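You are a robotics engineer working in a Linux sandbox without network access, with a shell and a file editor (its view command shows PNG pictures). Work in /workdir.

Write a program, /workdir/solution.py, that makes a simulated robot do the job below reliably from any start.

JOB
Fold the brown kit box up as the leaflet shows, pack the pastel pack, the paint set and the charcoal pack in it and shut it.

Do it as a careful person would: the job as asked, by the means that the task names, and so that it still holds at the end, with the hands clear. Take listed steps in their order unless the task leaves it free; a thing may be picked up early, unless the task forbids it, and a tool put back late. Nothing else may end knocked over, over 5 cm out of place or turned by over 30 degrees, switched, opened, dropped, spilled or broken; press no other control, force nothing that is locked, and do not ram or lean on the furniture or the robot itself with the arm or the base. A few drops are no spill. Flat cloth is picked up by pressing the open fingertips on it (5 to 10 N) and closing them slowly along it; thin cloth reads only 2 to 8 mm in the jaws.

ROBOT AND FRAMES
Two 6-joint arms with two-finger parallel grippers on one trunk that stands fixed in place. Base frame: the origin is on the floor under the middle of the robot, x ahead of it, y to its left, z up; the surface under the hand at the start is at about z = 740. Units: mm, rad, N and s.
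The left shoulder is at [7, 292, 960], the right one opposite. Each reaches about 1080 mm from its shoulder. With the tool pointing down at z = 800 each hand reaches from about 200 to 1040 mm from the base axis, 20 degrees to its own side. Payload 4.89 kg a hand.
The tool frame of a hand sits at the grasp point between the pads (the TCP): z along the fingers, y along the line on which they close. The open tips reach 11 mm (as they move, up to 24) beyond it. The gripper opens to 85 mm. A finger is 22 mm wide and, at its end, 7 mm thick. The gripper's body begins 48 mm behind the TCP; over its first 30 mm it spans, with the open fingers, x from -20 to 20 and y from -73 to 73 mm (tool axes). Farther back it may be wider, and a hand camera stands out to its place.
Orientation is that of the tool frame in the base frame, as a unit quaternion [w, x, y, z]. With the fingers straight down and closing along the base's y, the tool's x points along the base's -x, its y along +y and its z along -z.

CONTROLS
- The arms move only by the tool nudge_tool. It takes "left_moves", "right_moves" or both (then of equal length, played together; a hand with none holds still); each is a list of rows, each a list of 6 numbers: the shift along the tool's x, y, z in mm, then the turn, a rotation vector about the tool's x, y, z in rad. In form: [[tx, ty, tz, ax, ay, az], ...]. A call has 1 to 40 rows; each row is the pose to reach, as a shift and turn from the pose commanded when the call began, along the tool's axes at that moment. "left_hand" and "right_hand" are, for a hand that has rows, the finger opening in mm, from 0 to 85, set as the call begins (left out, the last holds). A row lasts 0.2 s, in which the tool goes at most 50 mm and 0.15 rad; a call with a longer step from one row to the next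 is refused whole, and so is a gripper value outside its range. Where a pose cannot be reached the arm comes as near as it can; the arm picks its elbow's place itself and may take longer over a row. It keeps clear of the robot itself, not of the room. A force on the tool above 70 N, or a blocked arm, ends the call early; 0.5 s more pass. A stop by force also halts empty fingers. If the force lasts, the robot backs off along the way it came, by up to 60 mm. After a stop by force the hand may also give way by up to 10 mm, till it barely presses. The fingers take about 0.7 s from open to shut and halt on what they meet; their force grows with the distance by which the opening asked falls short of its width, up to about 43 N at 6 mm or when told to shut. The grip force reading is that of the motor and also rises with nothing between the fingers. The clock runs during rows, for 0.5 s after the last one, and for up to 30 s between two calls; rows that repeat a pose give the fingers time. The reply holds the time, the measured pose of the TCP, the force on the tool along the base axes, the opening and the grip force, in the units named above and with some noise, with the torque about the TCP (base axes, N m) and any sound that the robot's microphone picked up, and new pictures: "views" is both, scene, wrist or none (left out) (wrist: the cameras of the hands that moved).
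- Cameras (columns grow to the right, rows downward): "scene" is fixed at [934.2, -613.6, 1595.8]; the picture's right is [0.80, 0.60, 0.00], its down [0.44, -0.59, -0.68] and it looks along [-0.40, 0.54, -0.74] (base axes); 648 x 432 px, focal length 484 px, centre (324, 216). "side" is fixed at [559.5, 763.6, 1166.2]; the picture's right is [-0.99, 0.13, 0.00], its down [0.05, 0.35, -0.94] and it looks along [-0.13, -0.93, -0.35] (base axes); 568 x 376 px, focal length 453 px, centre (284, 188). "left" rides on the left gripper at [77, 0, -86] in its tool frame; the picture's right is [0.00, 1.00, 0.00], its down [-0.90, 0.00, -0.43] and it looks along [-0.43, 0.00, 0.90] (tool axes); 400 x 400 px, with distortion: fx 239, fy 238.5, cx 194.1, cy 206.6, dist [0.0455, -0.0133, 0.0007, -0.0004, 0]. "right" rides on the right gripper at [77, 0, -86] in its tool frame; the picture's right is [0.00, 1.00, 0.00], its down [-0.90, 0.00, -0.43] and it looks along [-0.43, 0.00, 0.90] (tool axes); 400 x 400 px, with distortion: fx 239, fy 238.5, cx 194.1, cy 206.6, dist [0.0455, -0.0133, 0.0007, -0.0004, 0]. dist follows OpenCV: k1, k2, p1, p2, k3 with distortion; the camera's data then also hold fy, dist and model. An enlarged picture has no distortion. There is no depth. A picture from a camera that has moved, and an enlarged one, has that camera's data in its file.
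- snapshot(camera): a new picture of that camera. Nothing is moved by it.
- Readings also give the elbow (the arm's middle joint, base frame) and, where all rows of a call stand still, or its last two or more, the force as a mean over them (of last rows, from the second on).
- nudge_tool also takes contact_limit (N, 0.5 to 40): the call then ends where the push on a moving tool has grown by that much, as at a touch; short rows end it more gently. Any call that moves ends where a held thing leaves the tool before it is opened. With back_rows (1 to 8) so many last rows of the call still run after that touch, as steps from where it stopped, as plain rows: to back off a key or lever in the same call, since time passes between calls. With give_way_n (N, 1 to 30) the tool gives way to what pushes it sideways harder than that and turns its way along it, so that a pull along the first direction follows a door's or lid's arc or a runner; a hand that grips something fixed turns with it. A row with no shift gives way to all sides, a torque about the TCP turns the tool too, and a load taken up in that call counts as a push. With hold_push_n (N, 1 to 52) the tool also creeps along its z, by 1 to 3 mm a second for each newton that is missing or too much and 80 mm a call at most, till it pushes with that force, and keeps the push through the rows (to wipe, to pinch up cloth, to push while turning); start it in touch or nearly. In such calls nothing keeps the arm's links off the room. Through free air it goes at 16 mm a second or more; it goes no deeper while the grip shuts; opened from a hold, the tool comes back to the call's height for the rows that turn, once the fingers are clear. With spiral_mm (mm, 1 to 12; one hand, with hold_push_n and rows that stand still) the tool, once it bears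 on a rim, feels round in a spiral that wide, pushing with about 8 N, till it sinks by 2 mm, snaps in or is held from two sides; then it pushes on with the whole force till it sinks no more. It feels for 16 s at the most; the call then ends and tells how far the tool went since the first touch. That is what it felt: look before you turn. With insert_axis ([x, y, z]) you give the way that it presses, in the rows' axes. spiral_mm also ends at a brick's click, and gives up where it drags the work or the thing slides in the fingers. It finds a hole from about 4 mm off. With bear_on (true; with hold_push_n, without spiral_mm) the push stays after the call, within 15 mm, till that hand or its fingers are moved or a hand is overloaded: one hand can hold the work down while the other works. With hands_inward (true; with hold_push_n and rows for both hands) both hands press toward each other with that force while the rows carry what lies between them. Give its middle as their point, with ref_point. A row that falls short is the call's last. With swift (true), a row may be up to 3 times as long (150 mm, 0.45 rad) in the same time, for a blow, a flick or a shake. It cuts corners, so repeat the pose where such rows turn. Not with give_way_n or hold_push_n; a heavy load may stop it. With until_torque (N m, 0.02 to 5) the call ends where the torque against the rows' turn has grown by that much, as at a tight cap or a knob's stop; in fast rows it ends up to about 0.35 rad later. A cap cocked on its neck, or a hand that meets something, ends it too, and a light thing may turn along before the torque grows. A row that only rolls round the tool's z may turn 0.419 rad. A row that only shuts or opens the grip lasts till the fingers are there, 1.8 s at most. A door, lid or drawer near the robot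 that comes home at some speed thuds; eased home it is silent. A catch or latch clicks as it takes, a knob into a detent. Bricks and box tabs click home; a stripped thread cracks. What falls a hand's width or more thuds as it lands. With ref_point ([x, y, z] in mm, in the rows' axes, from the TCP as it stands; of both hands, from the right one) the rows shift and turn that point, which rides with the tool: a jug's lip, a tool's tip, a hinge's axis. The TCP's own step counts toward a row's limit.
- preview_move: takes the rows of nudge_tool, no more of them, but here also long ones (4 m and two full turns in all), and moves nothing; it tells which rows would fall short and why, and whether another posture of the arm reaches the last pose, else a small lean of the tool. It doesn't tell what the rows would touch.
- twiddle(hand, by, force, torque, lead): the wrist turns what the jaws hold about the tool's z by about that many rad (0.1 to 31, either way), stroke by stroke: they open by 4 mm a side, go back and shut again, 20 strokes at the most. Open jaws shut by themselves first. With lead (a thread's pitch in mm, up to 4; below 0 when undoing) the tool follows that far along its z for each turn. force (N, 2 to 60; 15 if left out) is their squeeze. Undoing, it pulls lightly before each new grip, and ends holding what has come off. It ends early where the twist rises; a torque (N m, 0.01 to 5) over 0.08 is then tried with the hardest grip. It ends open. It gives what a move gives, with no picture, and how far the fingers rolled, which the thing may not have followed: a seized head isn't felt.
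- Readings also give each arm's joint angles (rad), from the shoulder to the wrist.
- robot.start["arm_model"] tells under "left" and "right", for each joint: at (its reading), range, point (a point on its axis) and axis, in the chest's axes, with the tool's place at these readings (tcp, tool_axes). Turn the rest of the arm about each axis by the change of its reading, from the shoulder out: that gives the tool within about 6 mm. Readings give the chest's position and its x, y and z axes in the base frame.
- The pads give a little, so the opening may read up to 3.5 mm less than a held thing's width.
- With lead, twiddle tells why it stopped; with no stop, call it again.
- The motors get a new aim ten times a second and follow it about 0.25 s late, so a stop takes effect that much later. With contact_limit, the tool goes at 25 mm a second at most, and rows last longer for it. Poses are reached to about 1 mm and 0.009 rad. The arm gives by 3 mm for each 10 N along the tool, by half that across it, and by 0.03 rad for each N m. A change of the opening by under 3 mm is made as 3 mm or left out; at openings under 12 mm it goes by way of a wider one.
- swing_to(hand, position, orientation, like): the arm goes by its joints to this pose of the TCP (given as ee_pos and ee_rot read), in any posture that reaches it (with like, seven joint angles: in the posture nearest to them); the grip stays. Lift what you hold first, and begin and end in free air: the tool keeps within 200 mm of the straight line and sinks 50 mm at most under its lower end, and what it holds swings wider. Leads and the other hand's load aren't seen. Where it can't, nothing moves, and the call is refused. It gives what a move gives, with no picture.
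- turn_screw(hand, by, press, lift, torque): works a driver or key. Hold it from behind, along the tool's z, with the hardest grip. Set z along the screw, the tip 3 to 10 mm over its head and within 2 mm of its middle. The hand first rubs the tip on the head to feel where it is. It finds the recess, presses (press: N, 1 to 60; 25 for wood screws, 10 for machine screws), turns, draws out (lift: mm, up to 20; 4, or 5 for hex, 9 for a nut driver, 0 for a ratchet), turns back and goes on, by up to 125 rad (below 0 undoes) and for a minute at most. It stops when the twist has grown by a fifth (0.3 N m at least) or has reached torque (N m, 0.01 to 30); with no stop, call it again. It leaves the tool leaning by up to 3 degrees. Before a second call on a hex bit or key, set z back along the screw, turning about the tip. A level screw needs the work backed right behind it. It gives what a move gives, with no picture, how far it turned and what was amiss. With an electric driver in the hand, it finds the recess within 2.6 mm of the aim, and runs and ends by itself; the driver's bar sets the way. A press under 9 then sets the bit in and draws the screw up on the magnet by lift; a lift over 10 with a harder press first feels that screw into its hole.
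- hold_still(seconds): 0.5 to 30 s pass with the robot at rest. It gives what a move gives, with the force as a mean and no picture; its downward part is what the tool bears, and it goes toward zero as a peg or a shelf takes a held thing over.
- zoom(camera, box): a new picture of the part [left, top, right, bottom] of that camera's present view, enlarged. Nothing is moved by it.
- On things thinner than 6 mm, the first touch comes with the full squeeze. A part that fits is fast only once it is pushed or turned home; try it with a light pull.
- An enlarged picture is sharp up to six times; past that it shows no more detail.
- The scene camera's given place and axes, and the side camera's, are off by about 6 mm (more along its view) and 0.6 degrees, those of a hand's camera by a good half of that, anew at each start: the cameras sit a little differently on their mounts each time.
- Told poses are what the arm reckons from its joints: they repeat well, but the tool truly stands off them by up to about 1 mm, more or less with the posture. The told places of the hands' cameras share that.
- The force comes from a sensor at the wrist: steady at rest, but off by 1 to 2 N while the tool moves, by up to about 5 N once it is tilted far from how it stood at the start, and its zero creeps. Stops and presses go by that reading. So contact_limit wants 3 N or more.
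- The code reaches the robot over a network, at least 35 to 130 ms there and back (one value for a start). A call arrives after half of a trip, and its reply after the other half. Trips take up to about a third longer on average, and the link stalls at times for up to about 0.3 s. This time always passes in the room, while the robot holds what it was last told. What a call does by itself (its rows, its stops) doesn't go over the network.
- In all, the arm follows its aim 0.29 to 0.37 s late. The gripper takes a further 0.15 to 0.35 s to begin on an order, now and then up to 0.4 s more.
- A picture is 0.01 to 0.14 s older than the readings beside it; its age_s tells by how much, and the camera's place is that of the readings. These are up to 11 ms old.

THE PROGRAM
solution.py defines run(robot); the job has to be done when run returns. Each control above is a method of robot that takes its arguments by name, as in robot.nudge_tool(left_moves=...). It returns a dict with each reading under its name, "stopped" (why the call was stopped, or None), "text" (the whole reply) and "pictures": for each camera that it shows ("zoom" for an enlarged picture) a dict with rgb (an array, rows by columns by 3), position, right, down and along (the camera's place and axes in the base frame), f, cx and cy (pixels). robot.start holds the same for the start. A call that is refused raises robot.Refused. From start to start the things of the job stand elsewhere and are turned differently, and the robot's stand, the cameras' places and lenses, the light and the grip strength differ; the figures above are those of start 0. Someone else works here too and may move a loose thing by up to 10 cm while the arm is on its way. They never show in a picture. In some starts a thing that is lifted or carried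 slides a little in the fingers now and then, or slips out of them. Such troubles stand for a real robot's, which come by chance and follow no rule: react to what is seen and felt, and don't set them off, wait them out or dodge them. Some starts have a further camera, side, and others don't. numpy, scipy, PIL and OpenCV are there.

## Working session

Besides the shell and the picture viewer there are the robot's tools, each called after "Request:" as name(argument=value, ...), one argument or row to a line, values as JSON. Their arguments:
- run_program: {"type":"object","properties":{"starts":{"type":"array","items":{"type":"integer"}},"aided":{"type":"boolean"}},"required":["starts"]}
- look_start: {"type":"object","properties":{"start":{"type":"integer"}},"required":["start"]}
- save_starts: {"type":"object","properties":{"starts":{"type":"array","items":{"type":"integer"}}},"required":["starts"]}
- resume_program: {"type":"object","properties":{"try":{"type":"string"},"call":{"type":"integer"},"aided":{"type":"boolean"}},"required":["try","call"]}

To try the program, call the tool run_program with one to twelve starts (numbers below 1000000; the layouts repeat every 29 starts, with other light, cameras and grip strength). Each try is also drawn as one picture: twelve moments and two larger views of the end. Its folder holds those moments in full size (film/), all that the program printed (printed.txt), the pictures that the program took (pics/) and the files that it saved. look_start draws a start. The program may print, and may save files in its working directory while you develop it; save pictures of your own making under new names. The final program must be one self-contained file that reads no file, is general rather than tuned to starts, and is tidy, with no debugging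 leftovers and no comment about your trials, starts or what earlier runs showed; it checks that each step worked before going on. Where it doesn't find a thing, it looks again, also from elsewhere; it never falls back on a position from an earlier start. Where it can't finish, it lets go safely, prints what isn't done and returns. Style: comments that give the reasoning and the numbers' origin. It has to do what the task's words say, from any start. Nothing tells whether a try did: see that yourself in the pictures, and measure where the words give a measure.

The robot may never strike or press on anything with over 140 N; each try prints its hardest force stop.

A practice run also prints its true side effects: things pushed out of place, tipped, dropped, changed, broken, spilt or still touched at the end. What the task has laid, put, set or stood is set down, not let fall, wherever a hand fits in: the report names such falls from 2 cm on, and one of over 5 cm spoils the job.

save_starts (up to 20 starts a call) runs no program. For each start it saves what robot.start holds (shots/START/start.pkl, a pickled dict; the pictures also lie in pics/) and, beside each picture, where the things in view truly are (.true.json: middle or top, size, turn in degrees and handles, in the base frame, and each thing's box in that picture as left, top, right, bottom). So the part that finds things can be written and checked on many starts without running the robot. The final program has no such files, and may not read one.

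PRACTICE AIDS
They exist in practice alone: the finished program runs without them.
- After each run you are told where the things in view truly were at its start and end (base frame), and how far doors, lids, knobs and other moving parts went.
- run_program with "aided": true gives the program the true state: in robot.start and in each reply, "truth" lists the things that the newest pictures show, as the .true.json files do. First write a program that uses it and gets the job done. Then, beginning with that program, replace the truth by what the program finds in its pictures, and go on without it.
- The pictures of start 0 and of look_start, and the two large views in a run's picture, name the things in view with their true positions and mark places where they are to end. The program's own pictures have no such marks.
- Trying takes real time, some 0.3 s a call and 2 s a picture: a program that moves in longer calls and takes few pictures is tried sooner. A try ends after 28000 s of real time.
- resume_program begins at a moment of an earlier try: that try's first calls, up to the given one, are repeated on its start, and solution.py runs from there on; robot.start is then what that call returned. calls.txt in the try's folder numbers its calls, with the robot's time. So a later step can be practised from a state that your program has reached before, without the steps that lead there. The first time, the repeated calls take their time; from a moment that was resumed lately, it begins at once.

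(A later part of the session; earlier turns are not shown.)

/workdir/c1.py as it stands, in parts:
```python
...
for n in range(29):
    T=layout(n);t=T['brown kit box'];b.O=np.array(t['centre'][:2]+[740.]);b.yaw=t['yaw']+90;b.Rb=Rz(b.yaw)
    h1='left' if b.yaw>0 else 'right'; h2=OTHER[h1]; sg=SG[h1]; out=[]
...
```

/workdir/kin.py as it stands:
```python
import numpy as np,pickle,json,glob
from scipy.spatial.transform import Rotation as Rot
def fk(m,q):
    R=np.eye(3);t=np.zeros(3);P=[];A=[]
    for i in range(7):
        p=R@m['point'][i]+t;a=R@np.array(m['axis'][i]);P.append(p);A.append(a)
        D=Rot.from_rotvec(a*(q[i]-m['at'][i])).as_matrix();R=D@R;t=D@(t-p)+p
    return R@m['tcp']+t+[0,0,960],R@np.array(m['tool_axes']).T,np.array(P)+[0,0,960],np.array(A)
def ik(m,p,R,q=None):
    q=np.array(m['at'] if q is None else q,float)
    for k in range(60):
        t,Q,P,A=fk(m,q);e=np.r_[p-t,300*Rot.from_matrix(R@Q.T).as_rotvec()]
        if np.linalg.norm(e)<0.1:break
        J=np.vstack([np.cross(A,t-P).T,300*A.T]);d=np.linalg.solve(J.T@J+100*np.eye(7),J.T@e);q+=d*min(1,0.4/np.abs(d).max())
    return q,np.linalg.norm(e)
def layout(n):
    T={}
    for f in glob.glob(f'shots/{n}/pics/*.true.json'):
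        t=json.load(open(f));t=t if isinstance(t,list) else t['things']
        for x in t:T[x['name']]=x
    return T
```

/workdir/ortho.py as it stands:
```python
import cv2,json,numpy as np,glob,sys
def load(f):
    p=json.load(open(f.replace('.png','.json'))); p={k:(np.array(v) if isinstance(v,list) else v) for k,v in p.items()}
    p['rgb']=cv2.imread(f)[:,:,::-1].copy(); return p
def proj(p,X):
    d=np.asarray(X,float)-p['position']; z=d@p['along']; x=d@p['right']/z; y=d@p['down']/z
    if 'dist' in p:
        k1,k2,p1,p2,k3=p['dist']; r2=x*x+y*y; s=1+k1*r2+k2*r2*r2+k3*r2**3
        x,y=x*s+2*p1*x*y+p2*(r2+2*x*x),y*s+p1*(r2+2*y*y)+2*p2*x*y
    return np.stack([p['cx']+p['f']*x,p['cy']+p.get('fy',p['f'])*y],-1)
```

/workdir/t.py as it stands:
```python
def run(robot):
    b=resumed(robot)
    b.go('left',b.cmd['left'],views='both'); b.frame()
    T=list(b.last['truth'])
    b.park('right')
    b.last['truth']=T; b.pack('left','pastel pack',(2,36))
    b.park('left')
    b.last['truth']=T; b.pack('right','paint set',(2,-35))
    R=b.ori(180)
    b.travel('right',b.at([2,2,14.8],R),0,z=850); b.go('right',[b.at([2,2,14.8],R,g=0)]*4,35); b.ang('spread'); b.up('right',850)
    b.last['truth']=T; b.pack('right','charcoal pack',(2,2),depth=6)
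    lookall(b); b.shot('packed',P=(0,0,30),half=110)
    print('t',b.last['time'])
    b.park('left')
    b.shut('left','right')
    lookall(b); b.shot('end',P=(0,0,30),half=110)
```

View /workdir/v/a.png

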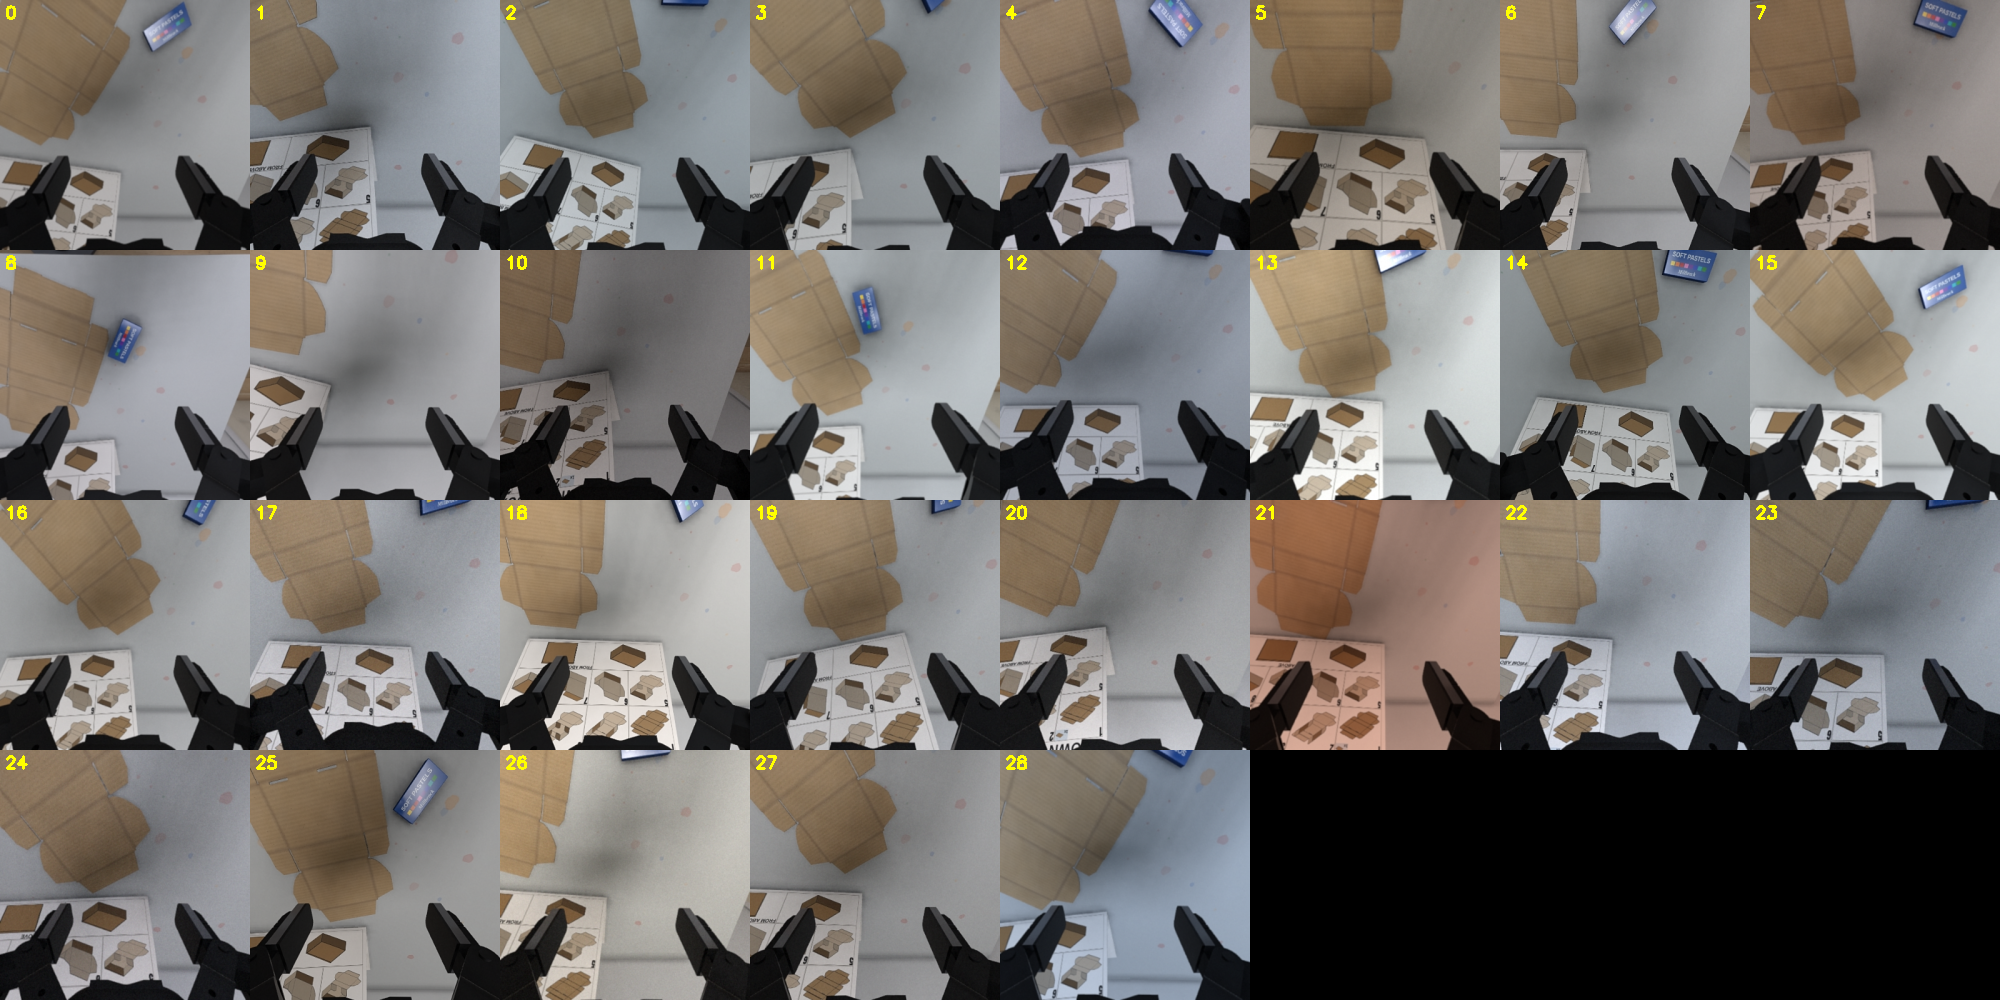

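View /workdir/v/b.png

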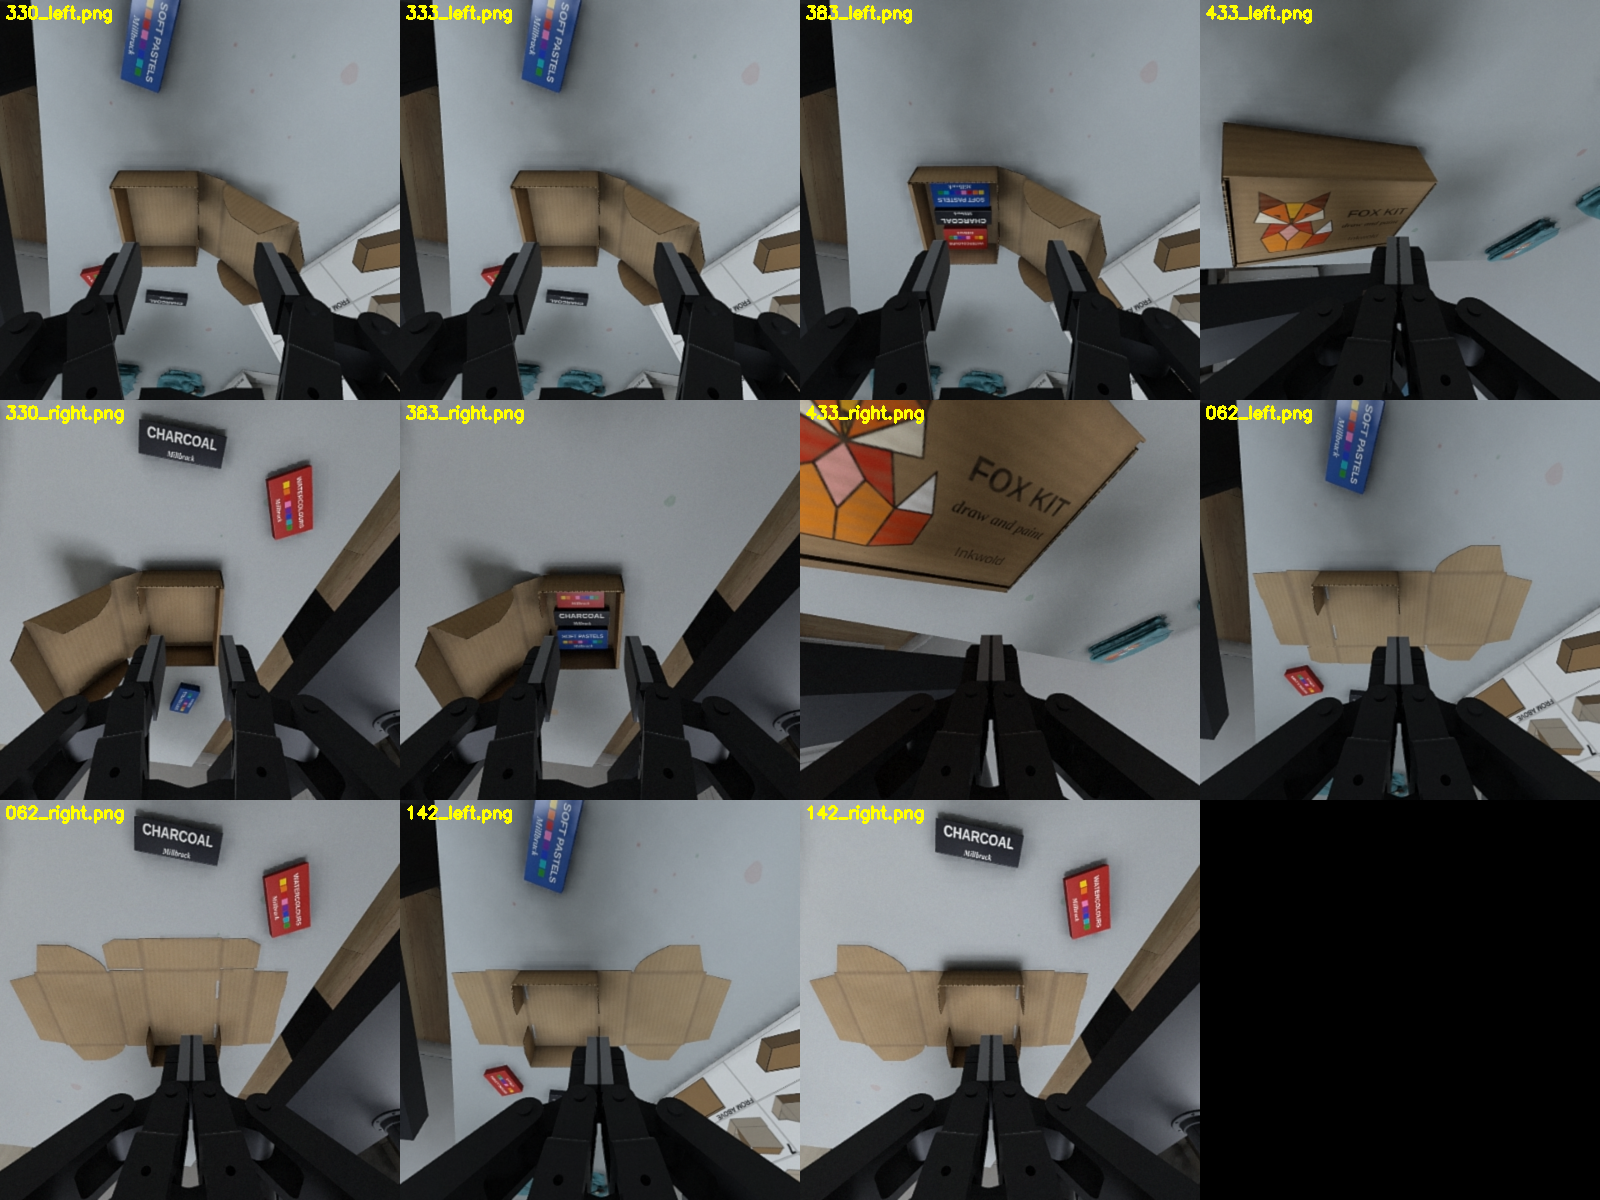

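```bash
cd /workdir; cat > c2.py <<'EOF'
from kin import *
from ortho import *
np.set_printoptions(precision=2,suppress=True,linewidth=170)
print(layout(2)['leaflet']); print(layout(5)['leaflet']); print({k:v for k,v in layout(2)['brown kit box'].items()}); print(layout(2)['brown kit box lid'])
print({tuple(layout(n)['brown kit box']['size']) for n in range(29)},{tuple(layout(n)[k]['size']) for n in range(29) for k in ('pastel pack','paint set','charcoal pack') if k in layout(n)})
for n in range(29):
    T=layout(n);t=T['brown kit box'];a=np.radians(t['yaw']+90);R=np.array([[np.cos(a),-np.sin(a)],[np.sin(a),np.cos(a)]])
    out=[]
    for cam in('left','right'):
        p=load(glob.glob(f'shots/{n}/pics/*{cam}.png')[0]); L=np.log(cv2.GaussianBlur(p['rgb'].astype(np.float32),(0,0),1)+4)
        def samp(uv):
            X=np.c_[uv@R.T+t['centre'][:2],np.full(len(uv),741)]; q=proj(p,X).round().astype(int); k=(q[:,0]>2)&(q[:,0]<397)&(q[:,1]>2)&(q[:,1]<235); return L[q[k,1],q[k,0]]
        rng=np.random.default_rng(0)
        c=samp(rng.uniform([-160,-70],[270,70],(500,2))); tb=samp(np.r_[rng.uniform([-100,160],[200,350],(500,2)),rng.uniform([-100,-450],[200,-160],(500,2))])
        if len(c)>20 and len(tb)>20:
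            m=np.median(tb,0); d=c-m; ch=lambda d:np.c_[d[:,0]-d[:,1],d[:,1]-d[:,2],d[:,1]]
            out+=[cam,np.exp(m).round(),np.median(ch(d),0),'sd',np.subtract(*np.percentile(ch(d),[84,16],axis=0))/2,np.subtract(*np.percentile(ch(tb-m),[84,16],axis=0))/2]
    print(n,*out[:6])
EOF
python3 c2.py
```

```text
{'name': 'leaflet', 'centre': [860.0, -158.0, 873.0], 'size': [420.0, 193.0, 265.0], 'yaw': -108.0, 'tilt': 0, 'foot_top_z': [740.0, 1005.0], 'box': [-16, 216, 226, 417]}
{'name': 'leaflet', 'centre': [854.0, -24.0, 873.0], 'size': [420.0, 193.0, 265.0], 'yaw': -95.0, 'tilt': 0, 'foot_top_z': [740.0, 1005.0], 'box': [-16, 200, 317, 417]}
{'name': 'brown kit box', 'centre': [425.0, -108.0, 741.0], 'size': [172.0, 129.0, 2.0], 'yaw': -73.0, 'tilt': 0, 'foot_top_z': [740.0, 742.0], 'box': [39, -2, 188, 112]}
{'name': 'brown kit box lid', 'centre': [595.0, -55.0, 741.0], 'moves': 'turns', 'axis': [0.3, -0.95, 0.0], 'pivot': [537.0, -73.0, 741.0], 'now': -0.0, 'shut_open': [90.0, 0.0], 'box': [103, 112, 215, 204]}
{(172.0, 129.0, 2.0)} {(100.0, 32.0, 16.0), (80.0, 52.0, 17.0), (95.0, 48.0, 18.0)}
0 left [130. 131. 133.] [ 0.17  0.26 -0.18] sd [0.01 0.01 0.06] [0.  0.  0.1]
1 left [130. 136. 144.] [ 0.18  0.26 -0.23] sd [0.01 0.01 0.09] [0.   0.   0.05]
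2 left [132. 140. 145.] [ 0.19  0.27 -0.34] sd [0.01 0.02 0.16] [0.   0.   0.06]
3 left [136. 141. 144.] [ 0.18  0.26 -0.34] sd [0.02 0.02 0.23] [0.   0.   0.05]
4 left [145. 148. 157.] [ 0.18  0.27 -0.38] sd [0.01 0.02 0.18] [0.   0.01 0.09]
5 left [134. 131. 125.] [ 0.19  0.28 -0.28] sd [0.01 0.02 0.19] [0.   0.   0.04]
6 left [130. 130. 130.] [ 0.16  0.24 -0.08] sd [0.   0.01 0.06] [0.  0.  0.1]
7 left [123. 118. 117.] [ 0.19  0.28 -0.25] sd [0.01 0.02 0.11] [0.   0.01 0.09]
8 left [166. 168. 175.] [ 0.16  0.23 -0.31] sd [0.01 0.01 0.09] [0.   0.   0.11]
9 left [148. 147. 149.] [ 0.15  0.23 -0.12] sd [0.   0.01 0.04] [0.   0.   0.08]
10 left [101.  98.  99.] [ 0.17  0.25 -0.03] sd [0.01 0.01 0.04] [0.01 0.01 0.09]
11 left [155. 160. 164.] [ 0.16  0.25 -0.16] sd [0.   0.01 0.06] [0.   0.   0.13]
12 left [115. 120. 129.] [ 0.17  0.24 -0.08] sd [0.01 0.01 0.07] [0.   0.   0.08]
13 left [185. 190. 189.] [ 0.18  0.26 -0.39] sd [0.01 0.02 0.18] [0.   0.   0.06]
14 left [133. 139. 141.] [ 0.19  0.27 -0.39] sd [0.01 0.02 0.17] [0.   0.   0.06]
15 left [170. 175. 178.] [ 0.17  0.26 -0.28] sd [0.01 0.01 0.11] [0.   0.01 0.05]
16 left [149. 151. 152.] [ 0.19  0.27 -0.35] sd [0.01 0.02 0.16] [0.   0.01 0.05]
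17 left [149. 152. 158.] [ 0.18  0.25 -0.22] sd [0.01 0.02 0.17] [0.01 0.01 0.06]
18 left [169. 169. 167.] [ 0.17  0.26 -0.23] sd [0.01 0.01 0.13] [0.   0.   0.06]
19 left [150. 153. 155.] [ 0.18  0.26 -0.4 ] sd [0.02 0.02 0.21] [0.   0.   0.05]
20 left [129. 130. 132.] [ 0.18  0.26 -0.14] sd [0.01 0.01 0.04] [0.01 0.01 0.07]
21 left [151. 122. 110.] [ 0.19  0.27 -0.28] sd [0.02 0.02 0.15] [0.   0.   0.07]
22 left [148. 155. 164.] [ 0.17  0.25 -0.17] sd [0.01 0.01 0.06] [0.01 0.   0.07]
23 left [119. 124. 132.] [ 0.16  0.25 -0.1 ] sd [0.01 0.01 0.04] [0.01 0.01 0.11]
24 left [136. 137. 142.] [ 0.18  0.26 -0.3 ] sd [0.01 0.02 0.23] [0.01 0.01 0.04]
25 left [140. 140. 140.] [ 0.19  0.29 -0.41] sd [0.01 0.02 0.18] [0.   0.01 0.12]
26 left [155. 152. 145.] [ 0.15  0.25 -0.02] sd [0.01 0.01 0.05] [0.01 0.01 0.11]
27 left [142. 141. 141.] [ 0.18  0.26 -0.3 ] sd [0.02 0.02 0.19] [0.   0.   0.05]
28 left [125. 136. 150.] [ 0.16  0.24 -0.13] sd [0.01 0.01 0.07] [0.   0.   0.11]
```

```bash
cd /workdir && ls && cat lib1.py lib2.py
```

```text
arms.py
c1.py
c2.py
kin.py
lib0.py
lib1.py
lib2.py
lib3.py
lib4.py
mk.sh
mont.py
ortho.py
pics
pre.py
reach.py
runs
shots
solution.py
start0
t.py
v
zs.sh
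import numpy as np, cv2, json, pickle
from scipy.spatial.transform import Rotation as Rot
np.set_printoptions(precision=1,suppress=True,linewidth=160)
def q2R(q): return Rot.from_quat([q[1],q[2],q[3],q[0]]).as_matrix()
def R2q(R):
    q=Rot.from_matrix(R).as_quat(); return [q[3],q[0],q[1],q[2]]
DOWN=np.array([[-1,0,0],[0,1,0],[0,0,-1.]])
rad=np.radians
def Rz(a): return Rot.from_rotvec([0,0,rad(a)]).as_matrix()
def Ry(a): return Rot.from_rotvec([0,rad(a),0]).as_matrix()
def Rx(a): return Rot.from_rotvec([rad(a),0,0]).as_matrix()
H=('left','right')
class B:
    def __init__(s,robot):
        s.r=robot; s.last=robot.start; s.n=0
        s.cmd={h:s.meas(h) for h in H}
    def meas(s,h): return np.array(s.last[h+'_ee_pos'],float),q2R(s.last[h+'_ee_rot'])
    def F(s,h): return np.array(s.last[h+'_wrist_force'])
    def move(s,left=None,right=None,lg=None,rg=None,step=40,astep=0.14,quiet=False,**kw):
        W={h:w for h,w in zip(H,(left,right)) if w is not None}
        W={h:([w] if isinstance(w,tuple) else w) for h,w in W.items()}
        m=max(len(w) for w in W.values())
        P={h:[] for h in W}; prev={h:s.cmd[h] for h in W}
        for i in range(m):
            n=1; seg={}
            for h,w in W.items():
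                p,R=w[min(i,len(w)-1)]; p=np.array(p,float); p0,R0=prev[h]
                rv=Rot.from_matrix(R0.T@R).as_rotvec(); seg[h]=(p0,R0,p-p0,rv); prev[h]=(p,R)
                n=max(n,int(np.ceil(np.linalg.norm(p-p0)/step-1e-6)),int(np.ceil(np.linalg.norm(rv)/astep-1e-6)))
            for h,(p0,R0,d,rv) in seg.items():
                P[h]+=[(p0+d*k/n,R0@Rot.from_rotvec(rv*k/n).as_matrix()) for k in range(1,n+1)]
        N=len(next(iter(P.values())))
        views=kw.pop('views',None)
        for a in range(0,N,40):
            arg=dict(kw); start=dict(s.cmd)
            if views and a+40>=N: arg['views']=views
            for h in P:
                p0,R0=s.cmd[h]
                arg[h+'_moves']=[[float(x) for x in list(R0.T@(p-p0))+list(Rot.from_matrix(R0.T@R).as_rotvec())] for p,R in P[h][a:a+40]]
                g=lg if h=='left' else rg
                if g is not None and a==0: arg[h+'_hand']=g
            s.last=s.r.nudge_tool(**arg); s.n+=1
            for h in P: s.cmd[h]=P[h][a:a+40][-1]
            if s.last['stopped']:
                import re
                why=s.last['stopped']; k=re.search(r'row (\d+)',why)
                for h in P:
                    s.cmd[h]=s.meas(h)
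                    if k and "row's line" in why:
                        pts=[start[h]]+P[h][a:a+40]; i=int(k.group(1)); best=None
                        for j in range(1,i+1):
                            d=pts[j][0]-pts[j-1][0]; t=np.clip((s.meas(h)[0]-pts[j-1][0])@d/max(d@d,1e-9),0,1)
                            q=pts[j-1][0]+t*d; e=np.linalg.norm(q-s.meas(h)[0])
                            if best is None or e<=best[0]: best=(e,q,pts[j-1][1]@Rot.from_rotvec(t*Rot.from_matrix(pts[j-1][1].T@pts[j][1]).as_rotvec()).as_matrix())
                        s.cmd[h]=best[1:]
                break
        if not quiet:
            print(f"#{s.n} t={s.last['time']}",*[f"{h[0]} cmd{prev[h][0]} err{s.meas(h)[0]-prev[h][0]} F{s.F(h)} g{s.last[h+'_finger_gap']}" for h in P],(s.last['stopped'] or '')[:75], s.last.get('sound',''))
        return s.last
    def ang(s,tag=''):
        T=s.last.get('truth')
        if T is None: print('no truth'); return
        T=T['things'] if isinstance(T,dict) else T
        short=lambda n:''.join(w[0] if w in('left','right','front','back') else w[:4] for w in n.split()[3:])
        seen=s.__dict__.setdefault('seen',{}); out=[]
        for t in sorted(T,key=lambda t:t['name']):
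            if 'now' in t and abs(t['now']-seen.get(t['name'],0))>1.4: seen[t['name']]=t['now']; out.append(f"{short(t['name'])}={t['now']:.0f}")
            if 'yaw' in t and 'centre' in t:
                c=np.r_[t['centre'],t['yaw'],t.get('tilt',0)]
                if np.abs(c-seen.setdefault(t['name'],c)).max()>1.5: seen[t['name']]=c; out.append(f"{t['name']}@{c}")
        print(' ',tag,f"t{s.last['time']:.0f} L",s.F('left').round(0),'R',s.F('right').round(0),*out)
    def A(s,name):
        return [t['now'] for t in s.last['truth'] if t['name']=='brown kit box '+name][0]
def tip_len(g): return -33.1+np.sqrt(57**2-(g/2-6)**2)
def unit(a): return np.array([np.cos(rad(a)),np.sin(rad(a)),0.])
Z=np.array([0,0,1.])
OTHER={'left':'right','right':'left'}
SG={'left':1,'right':-1}
class W(B):
    def frame(s):
        T={t['name'][14:]:t for t in s.last['truth'] if t['name'].startswith('brown')}
        t=T['']; s.O=np.array(t['centre'][:2]+[740.]); s.yaw=t['yaw']+90
        M={'left side':(0,86),'right side':(0,-86),'front wall':(-64.7,0),'back wall':(64.7,0)}
        A=[(0,0)];Bq=[t['centre'][:2]]
        if abs(T.get('back wall',{'now':9})['now'])<2 and abs(T.get('lid',{'now':9})['now'])<2: M.update({'lid':(117.6,0),'lid flap':(239.6,0),'left lid wing':(179.1,82.6),'right lid wing':(179.1,-82.6)})
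        for k,v in M.items():
            if k in T: A.append(v);Bq.append(T[k]['pivot'][:2])
        A=np.array(A)@[1,1j];Bq=np.array(Bq)@[1,1j]
        r=np.sum((Bq-Bq.mean())*np.conj(A-A.mean())); r/=abs(r); o=Bq.mean()-r*A.mean()
        s.O=np.array([o.real,o.imag,740.]); s.yaw=np.degrees(np.angle(r)); s.Rb=Rz(s.yaw)
    def ori(s,cam,toward=0,lean=0):
        return s.Rb@Rot.from_rotvec(np.cross(Z,unit(toward))*rad(lean)).as_matrix()@Rz(cam-180)@DOWN
    def at(s,p,R,x=0,y=0,g=0): return (s.O+s.Rb@np.array(p,float)-R@[x,y,tip_len(g)],R)
    def where(s,h,x=0,y=0,g=0):
        p,R=s.meas(h); return s.Rb.T@(p+R@[x,y,tip_len(g)]-s.O)
    def go(s,h,w,g=None,free=False,**kw):
        kw.setdefault('quiet',True)
        r=s.move(**{h:w,h[0]+'g':g},**kw)
        e=np.linalg.norm(s.meas(h)[0]-s.cmd[h][0])
        extra=[l for l in r['text'].split('\n') if not l.startswith(('time','left','right','chest','truth','stops so far'))]
        if extra and 'contact_limit' not in kw or e>4 and 'hold_push_n' not in kw: print('   !!',h,'err',e.round(1),str(extra)[:250])
        if 'passed its limit' in (r['stopped'] or ''): raise Exception(r['stopped'])
        if free and e>1.5: s.cmd[h]=s.meas(h)
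        return r
    def up(s,h,z=880,g=None):
        p,R=s.cmd[h]
        if p[2]<z: s.move(**{h:(np.r_[p[:2],z],R),h[0]+'g':g},quiet=True); s.cmd[h]=s.meas(h)
    def travel(s,h,pose,g=None,z=880,back=40):
        s.up(h,z)
        p,R=s.cmd[h]; pre=pose[0]-pose[1][:,2]*back; z=max(z,pre[2])
        w=[]
        rv=Rot.from_matrix(R.T@pose[1]).as_rotvec()
        def head(R):
            a=np.degrees(np.arctan2(R[1,0],R[0,0]))*SG[h]; return (a+40)%360-40
        a0,a1=head(R),head(pose[1])
        if abs(a1-a0)>120: w.append((np.r_[(p[:2]+pre[:2])/2,max(z,p[2])],Rz(SG[h]*(a0+a1)/2-180)@DOWN))
        s.go(h,w+[(np.r_[pre[:2],z],pose[1])],g,free=True)
        s.go(h,[(pre,pose[1]),pose],step=25)
    def press(s,h,uv,toward,lean=22,cam=None,f=25):
        R=s.ori(90*SG[h] if cam is None else cam,toward,lean)
        s.travel(h,s.at([*uv,10],R),0,back=0)
        s.go(h,[s.cmd[h]]*8,hold_push_n=f,bear_on=True,insert_axis=[float(x) for x in R.T@-Z])
        s.cmd[h]=(s.meas(h)[0]-Z*0.3*f,R)
    def park(s,h):
        s.travel(h,(np.array([430,330*SG[h],950.]),DOWN))
    def fold(s,h,P,ddeg,L,peak,cam=None,r=38,push=3,log=False):
        P=np.array([*P,0.]); d=unit(ddeg); cam=ddeg if cam is None else cam
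        R=s.ori(cam,ddeg+180,2); x=-11 if cam==ddeg else 11
        TT=lambda a,z:s.at(P+d*a+Z*z,R,x=x)
        s.travel(h,TT(L+6,6),0)
        s.go(h,TT(L+6,-6),contact_limit=4,step=2)
        z=s.where(h,x=x)[2]
        s.go(h,[TT(L+6,z-1),TT(L-push,z-1),TT(L-push,z-1)],step=2); s.ang('edge')
        def C(th):
            a=rad(th)
            if th<=90:
                o=np.interp(th,[0,40,90],[0,0,L-r]); pu=np.interp(th,[0,35,55],[push,push,-0.8])
                return TT(L*np.cos(a)-pu,z+L*np.sin(a)-o)
            return TT(r*np.cos(a)+0.8*np.sin(a),z+0.8+r*np.sin(a)-0.8*np.cos(a))
        s.go(h,[C(t) for t in np.arange(0,31,2)]); s.ang('30')
        s.go(h,[C(t) for t in np.arange(32,61,2)]+[C(t) for t in np.arange(65,peak,5)]+[C(peak)]*2); s.ang('peak')
        return C
    def dwell(s,t): s.last=s.r.hold_still(seconds=t)
    def ear(s,h,e,gend=8,side=82):
        sg=SG[h]; R=s.ori(180,90*sg,90-side)
        t=np.array([0,sg*np.cos(rad(side)),np.sin(rad(side))]); n=np.array([0,-sg*np.sin(rad(side)),np.cos(rad(side))])
        Hh=np.array([e*62.4,sg*86,0.8]); A=np.array([e,0,0.])
        def F(a,nn,g,hh=22): return s.at(Hh+A*a+n*(nn-g/2)+t*hh,R,g=g)   # inner finger's pad face
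        g=45
        s.travel(h,F(42,-36,g),g)
        s.go(h,[F(42,-10,g),F(40,5,g),F(34,20,g),F(22,30,g),F(8,33,g),F(-6,32,g),F(-16,30,g)],step=6); s.ang('swept')
        s.go(h,[F(-20,28,30)]*2,30,step=5)
        s.go(h,[F(-24,16,18)]*2,18,step=5)
        s.go(h,[F(-24,gend-1,gend)]*4,gend,step=5); s.ang('pinch')
        s.go(h,[F(-22,18,20)]*2,20)
        s.go(h,[F(-20,33,35)]*2,35)
        s.go(h,F(-20,33,35,75),step=20); s.ang('ear')
    def edge_lift(s,h,e,peak=70,r=44,push=2.5,dwell=4,vv=86):
        sg=SG[h]
        def C(th,v=vv-push,dz=0):
            R=s.ori(90*sg,90*sg,np.interp(th,[0,15,50],[-2,-2,10]))
            return s.at([e*(64.7+r*np.cos(rad(th))),sg*v,z+dz+r*np.sin(rad(th))],R,x=-11)
        z=0
        s.travel(h,C(0,vv+6,6),0)
        s.go(h,C(0,vv+6,-6),contact_limit=4,step=2)
        z=s.where(h,x=-11)[2]
        s.go(h,[C(0,vv+6,-1),C(0,dz=-1),C(0,dz=-1)],step=2); s.ang('edge')
        s.go(h,[C(t) for t in np.arange(0,31,3)]); s.ang('30')
        s.go(h,[C(t) for t in np.arange(33,peak+1,3)]); s.ang('peak')
        s.dwell(dwell)
        s.go(h,[C(t) for t in np.arange(peak,39,-6)]+[C(40,vv+10)]); s.ang('rest')
```

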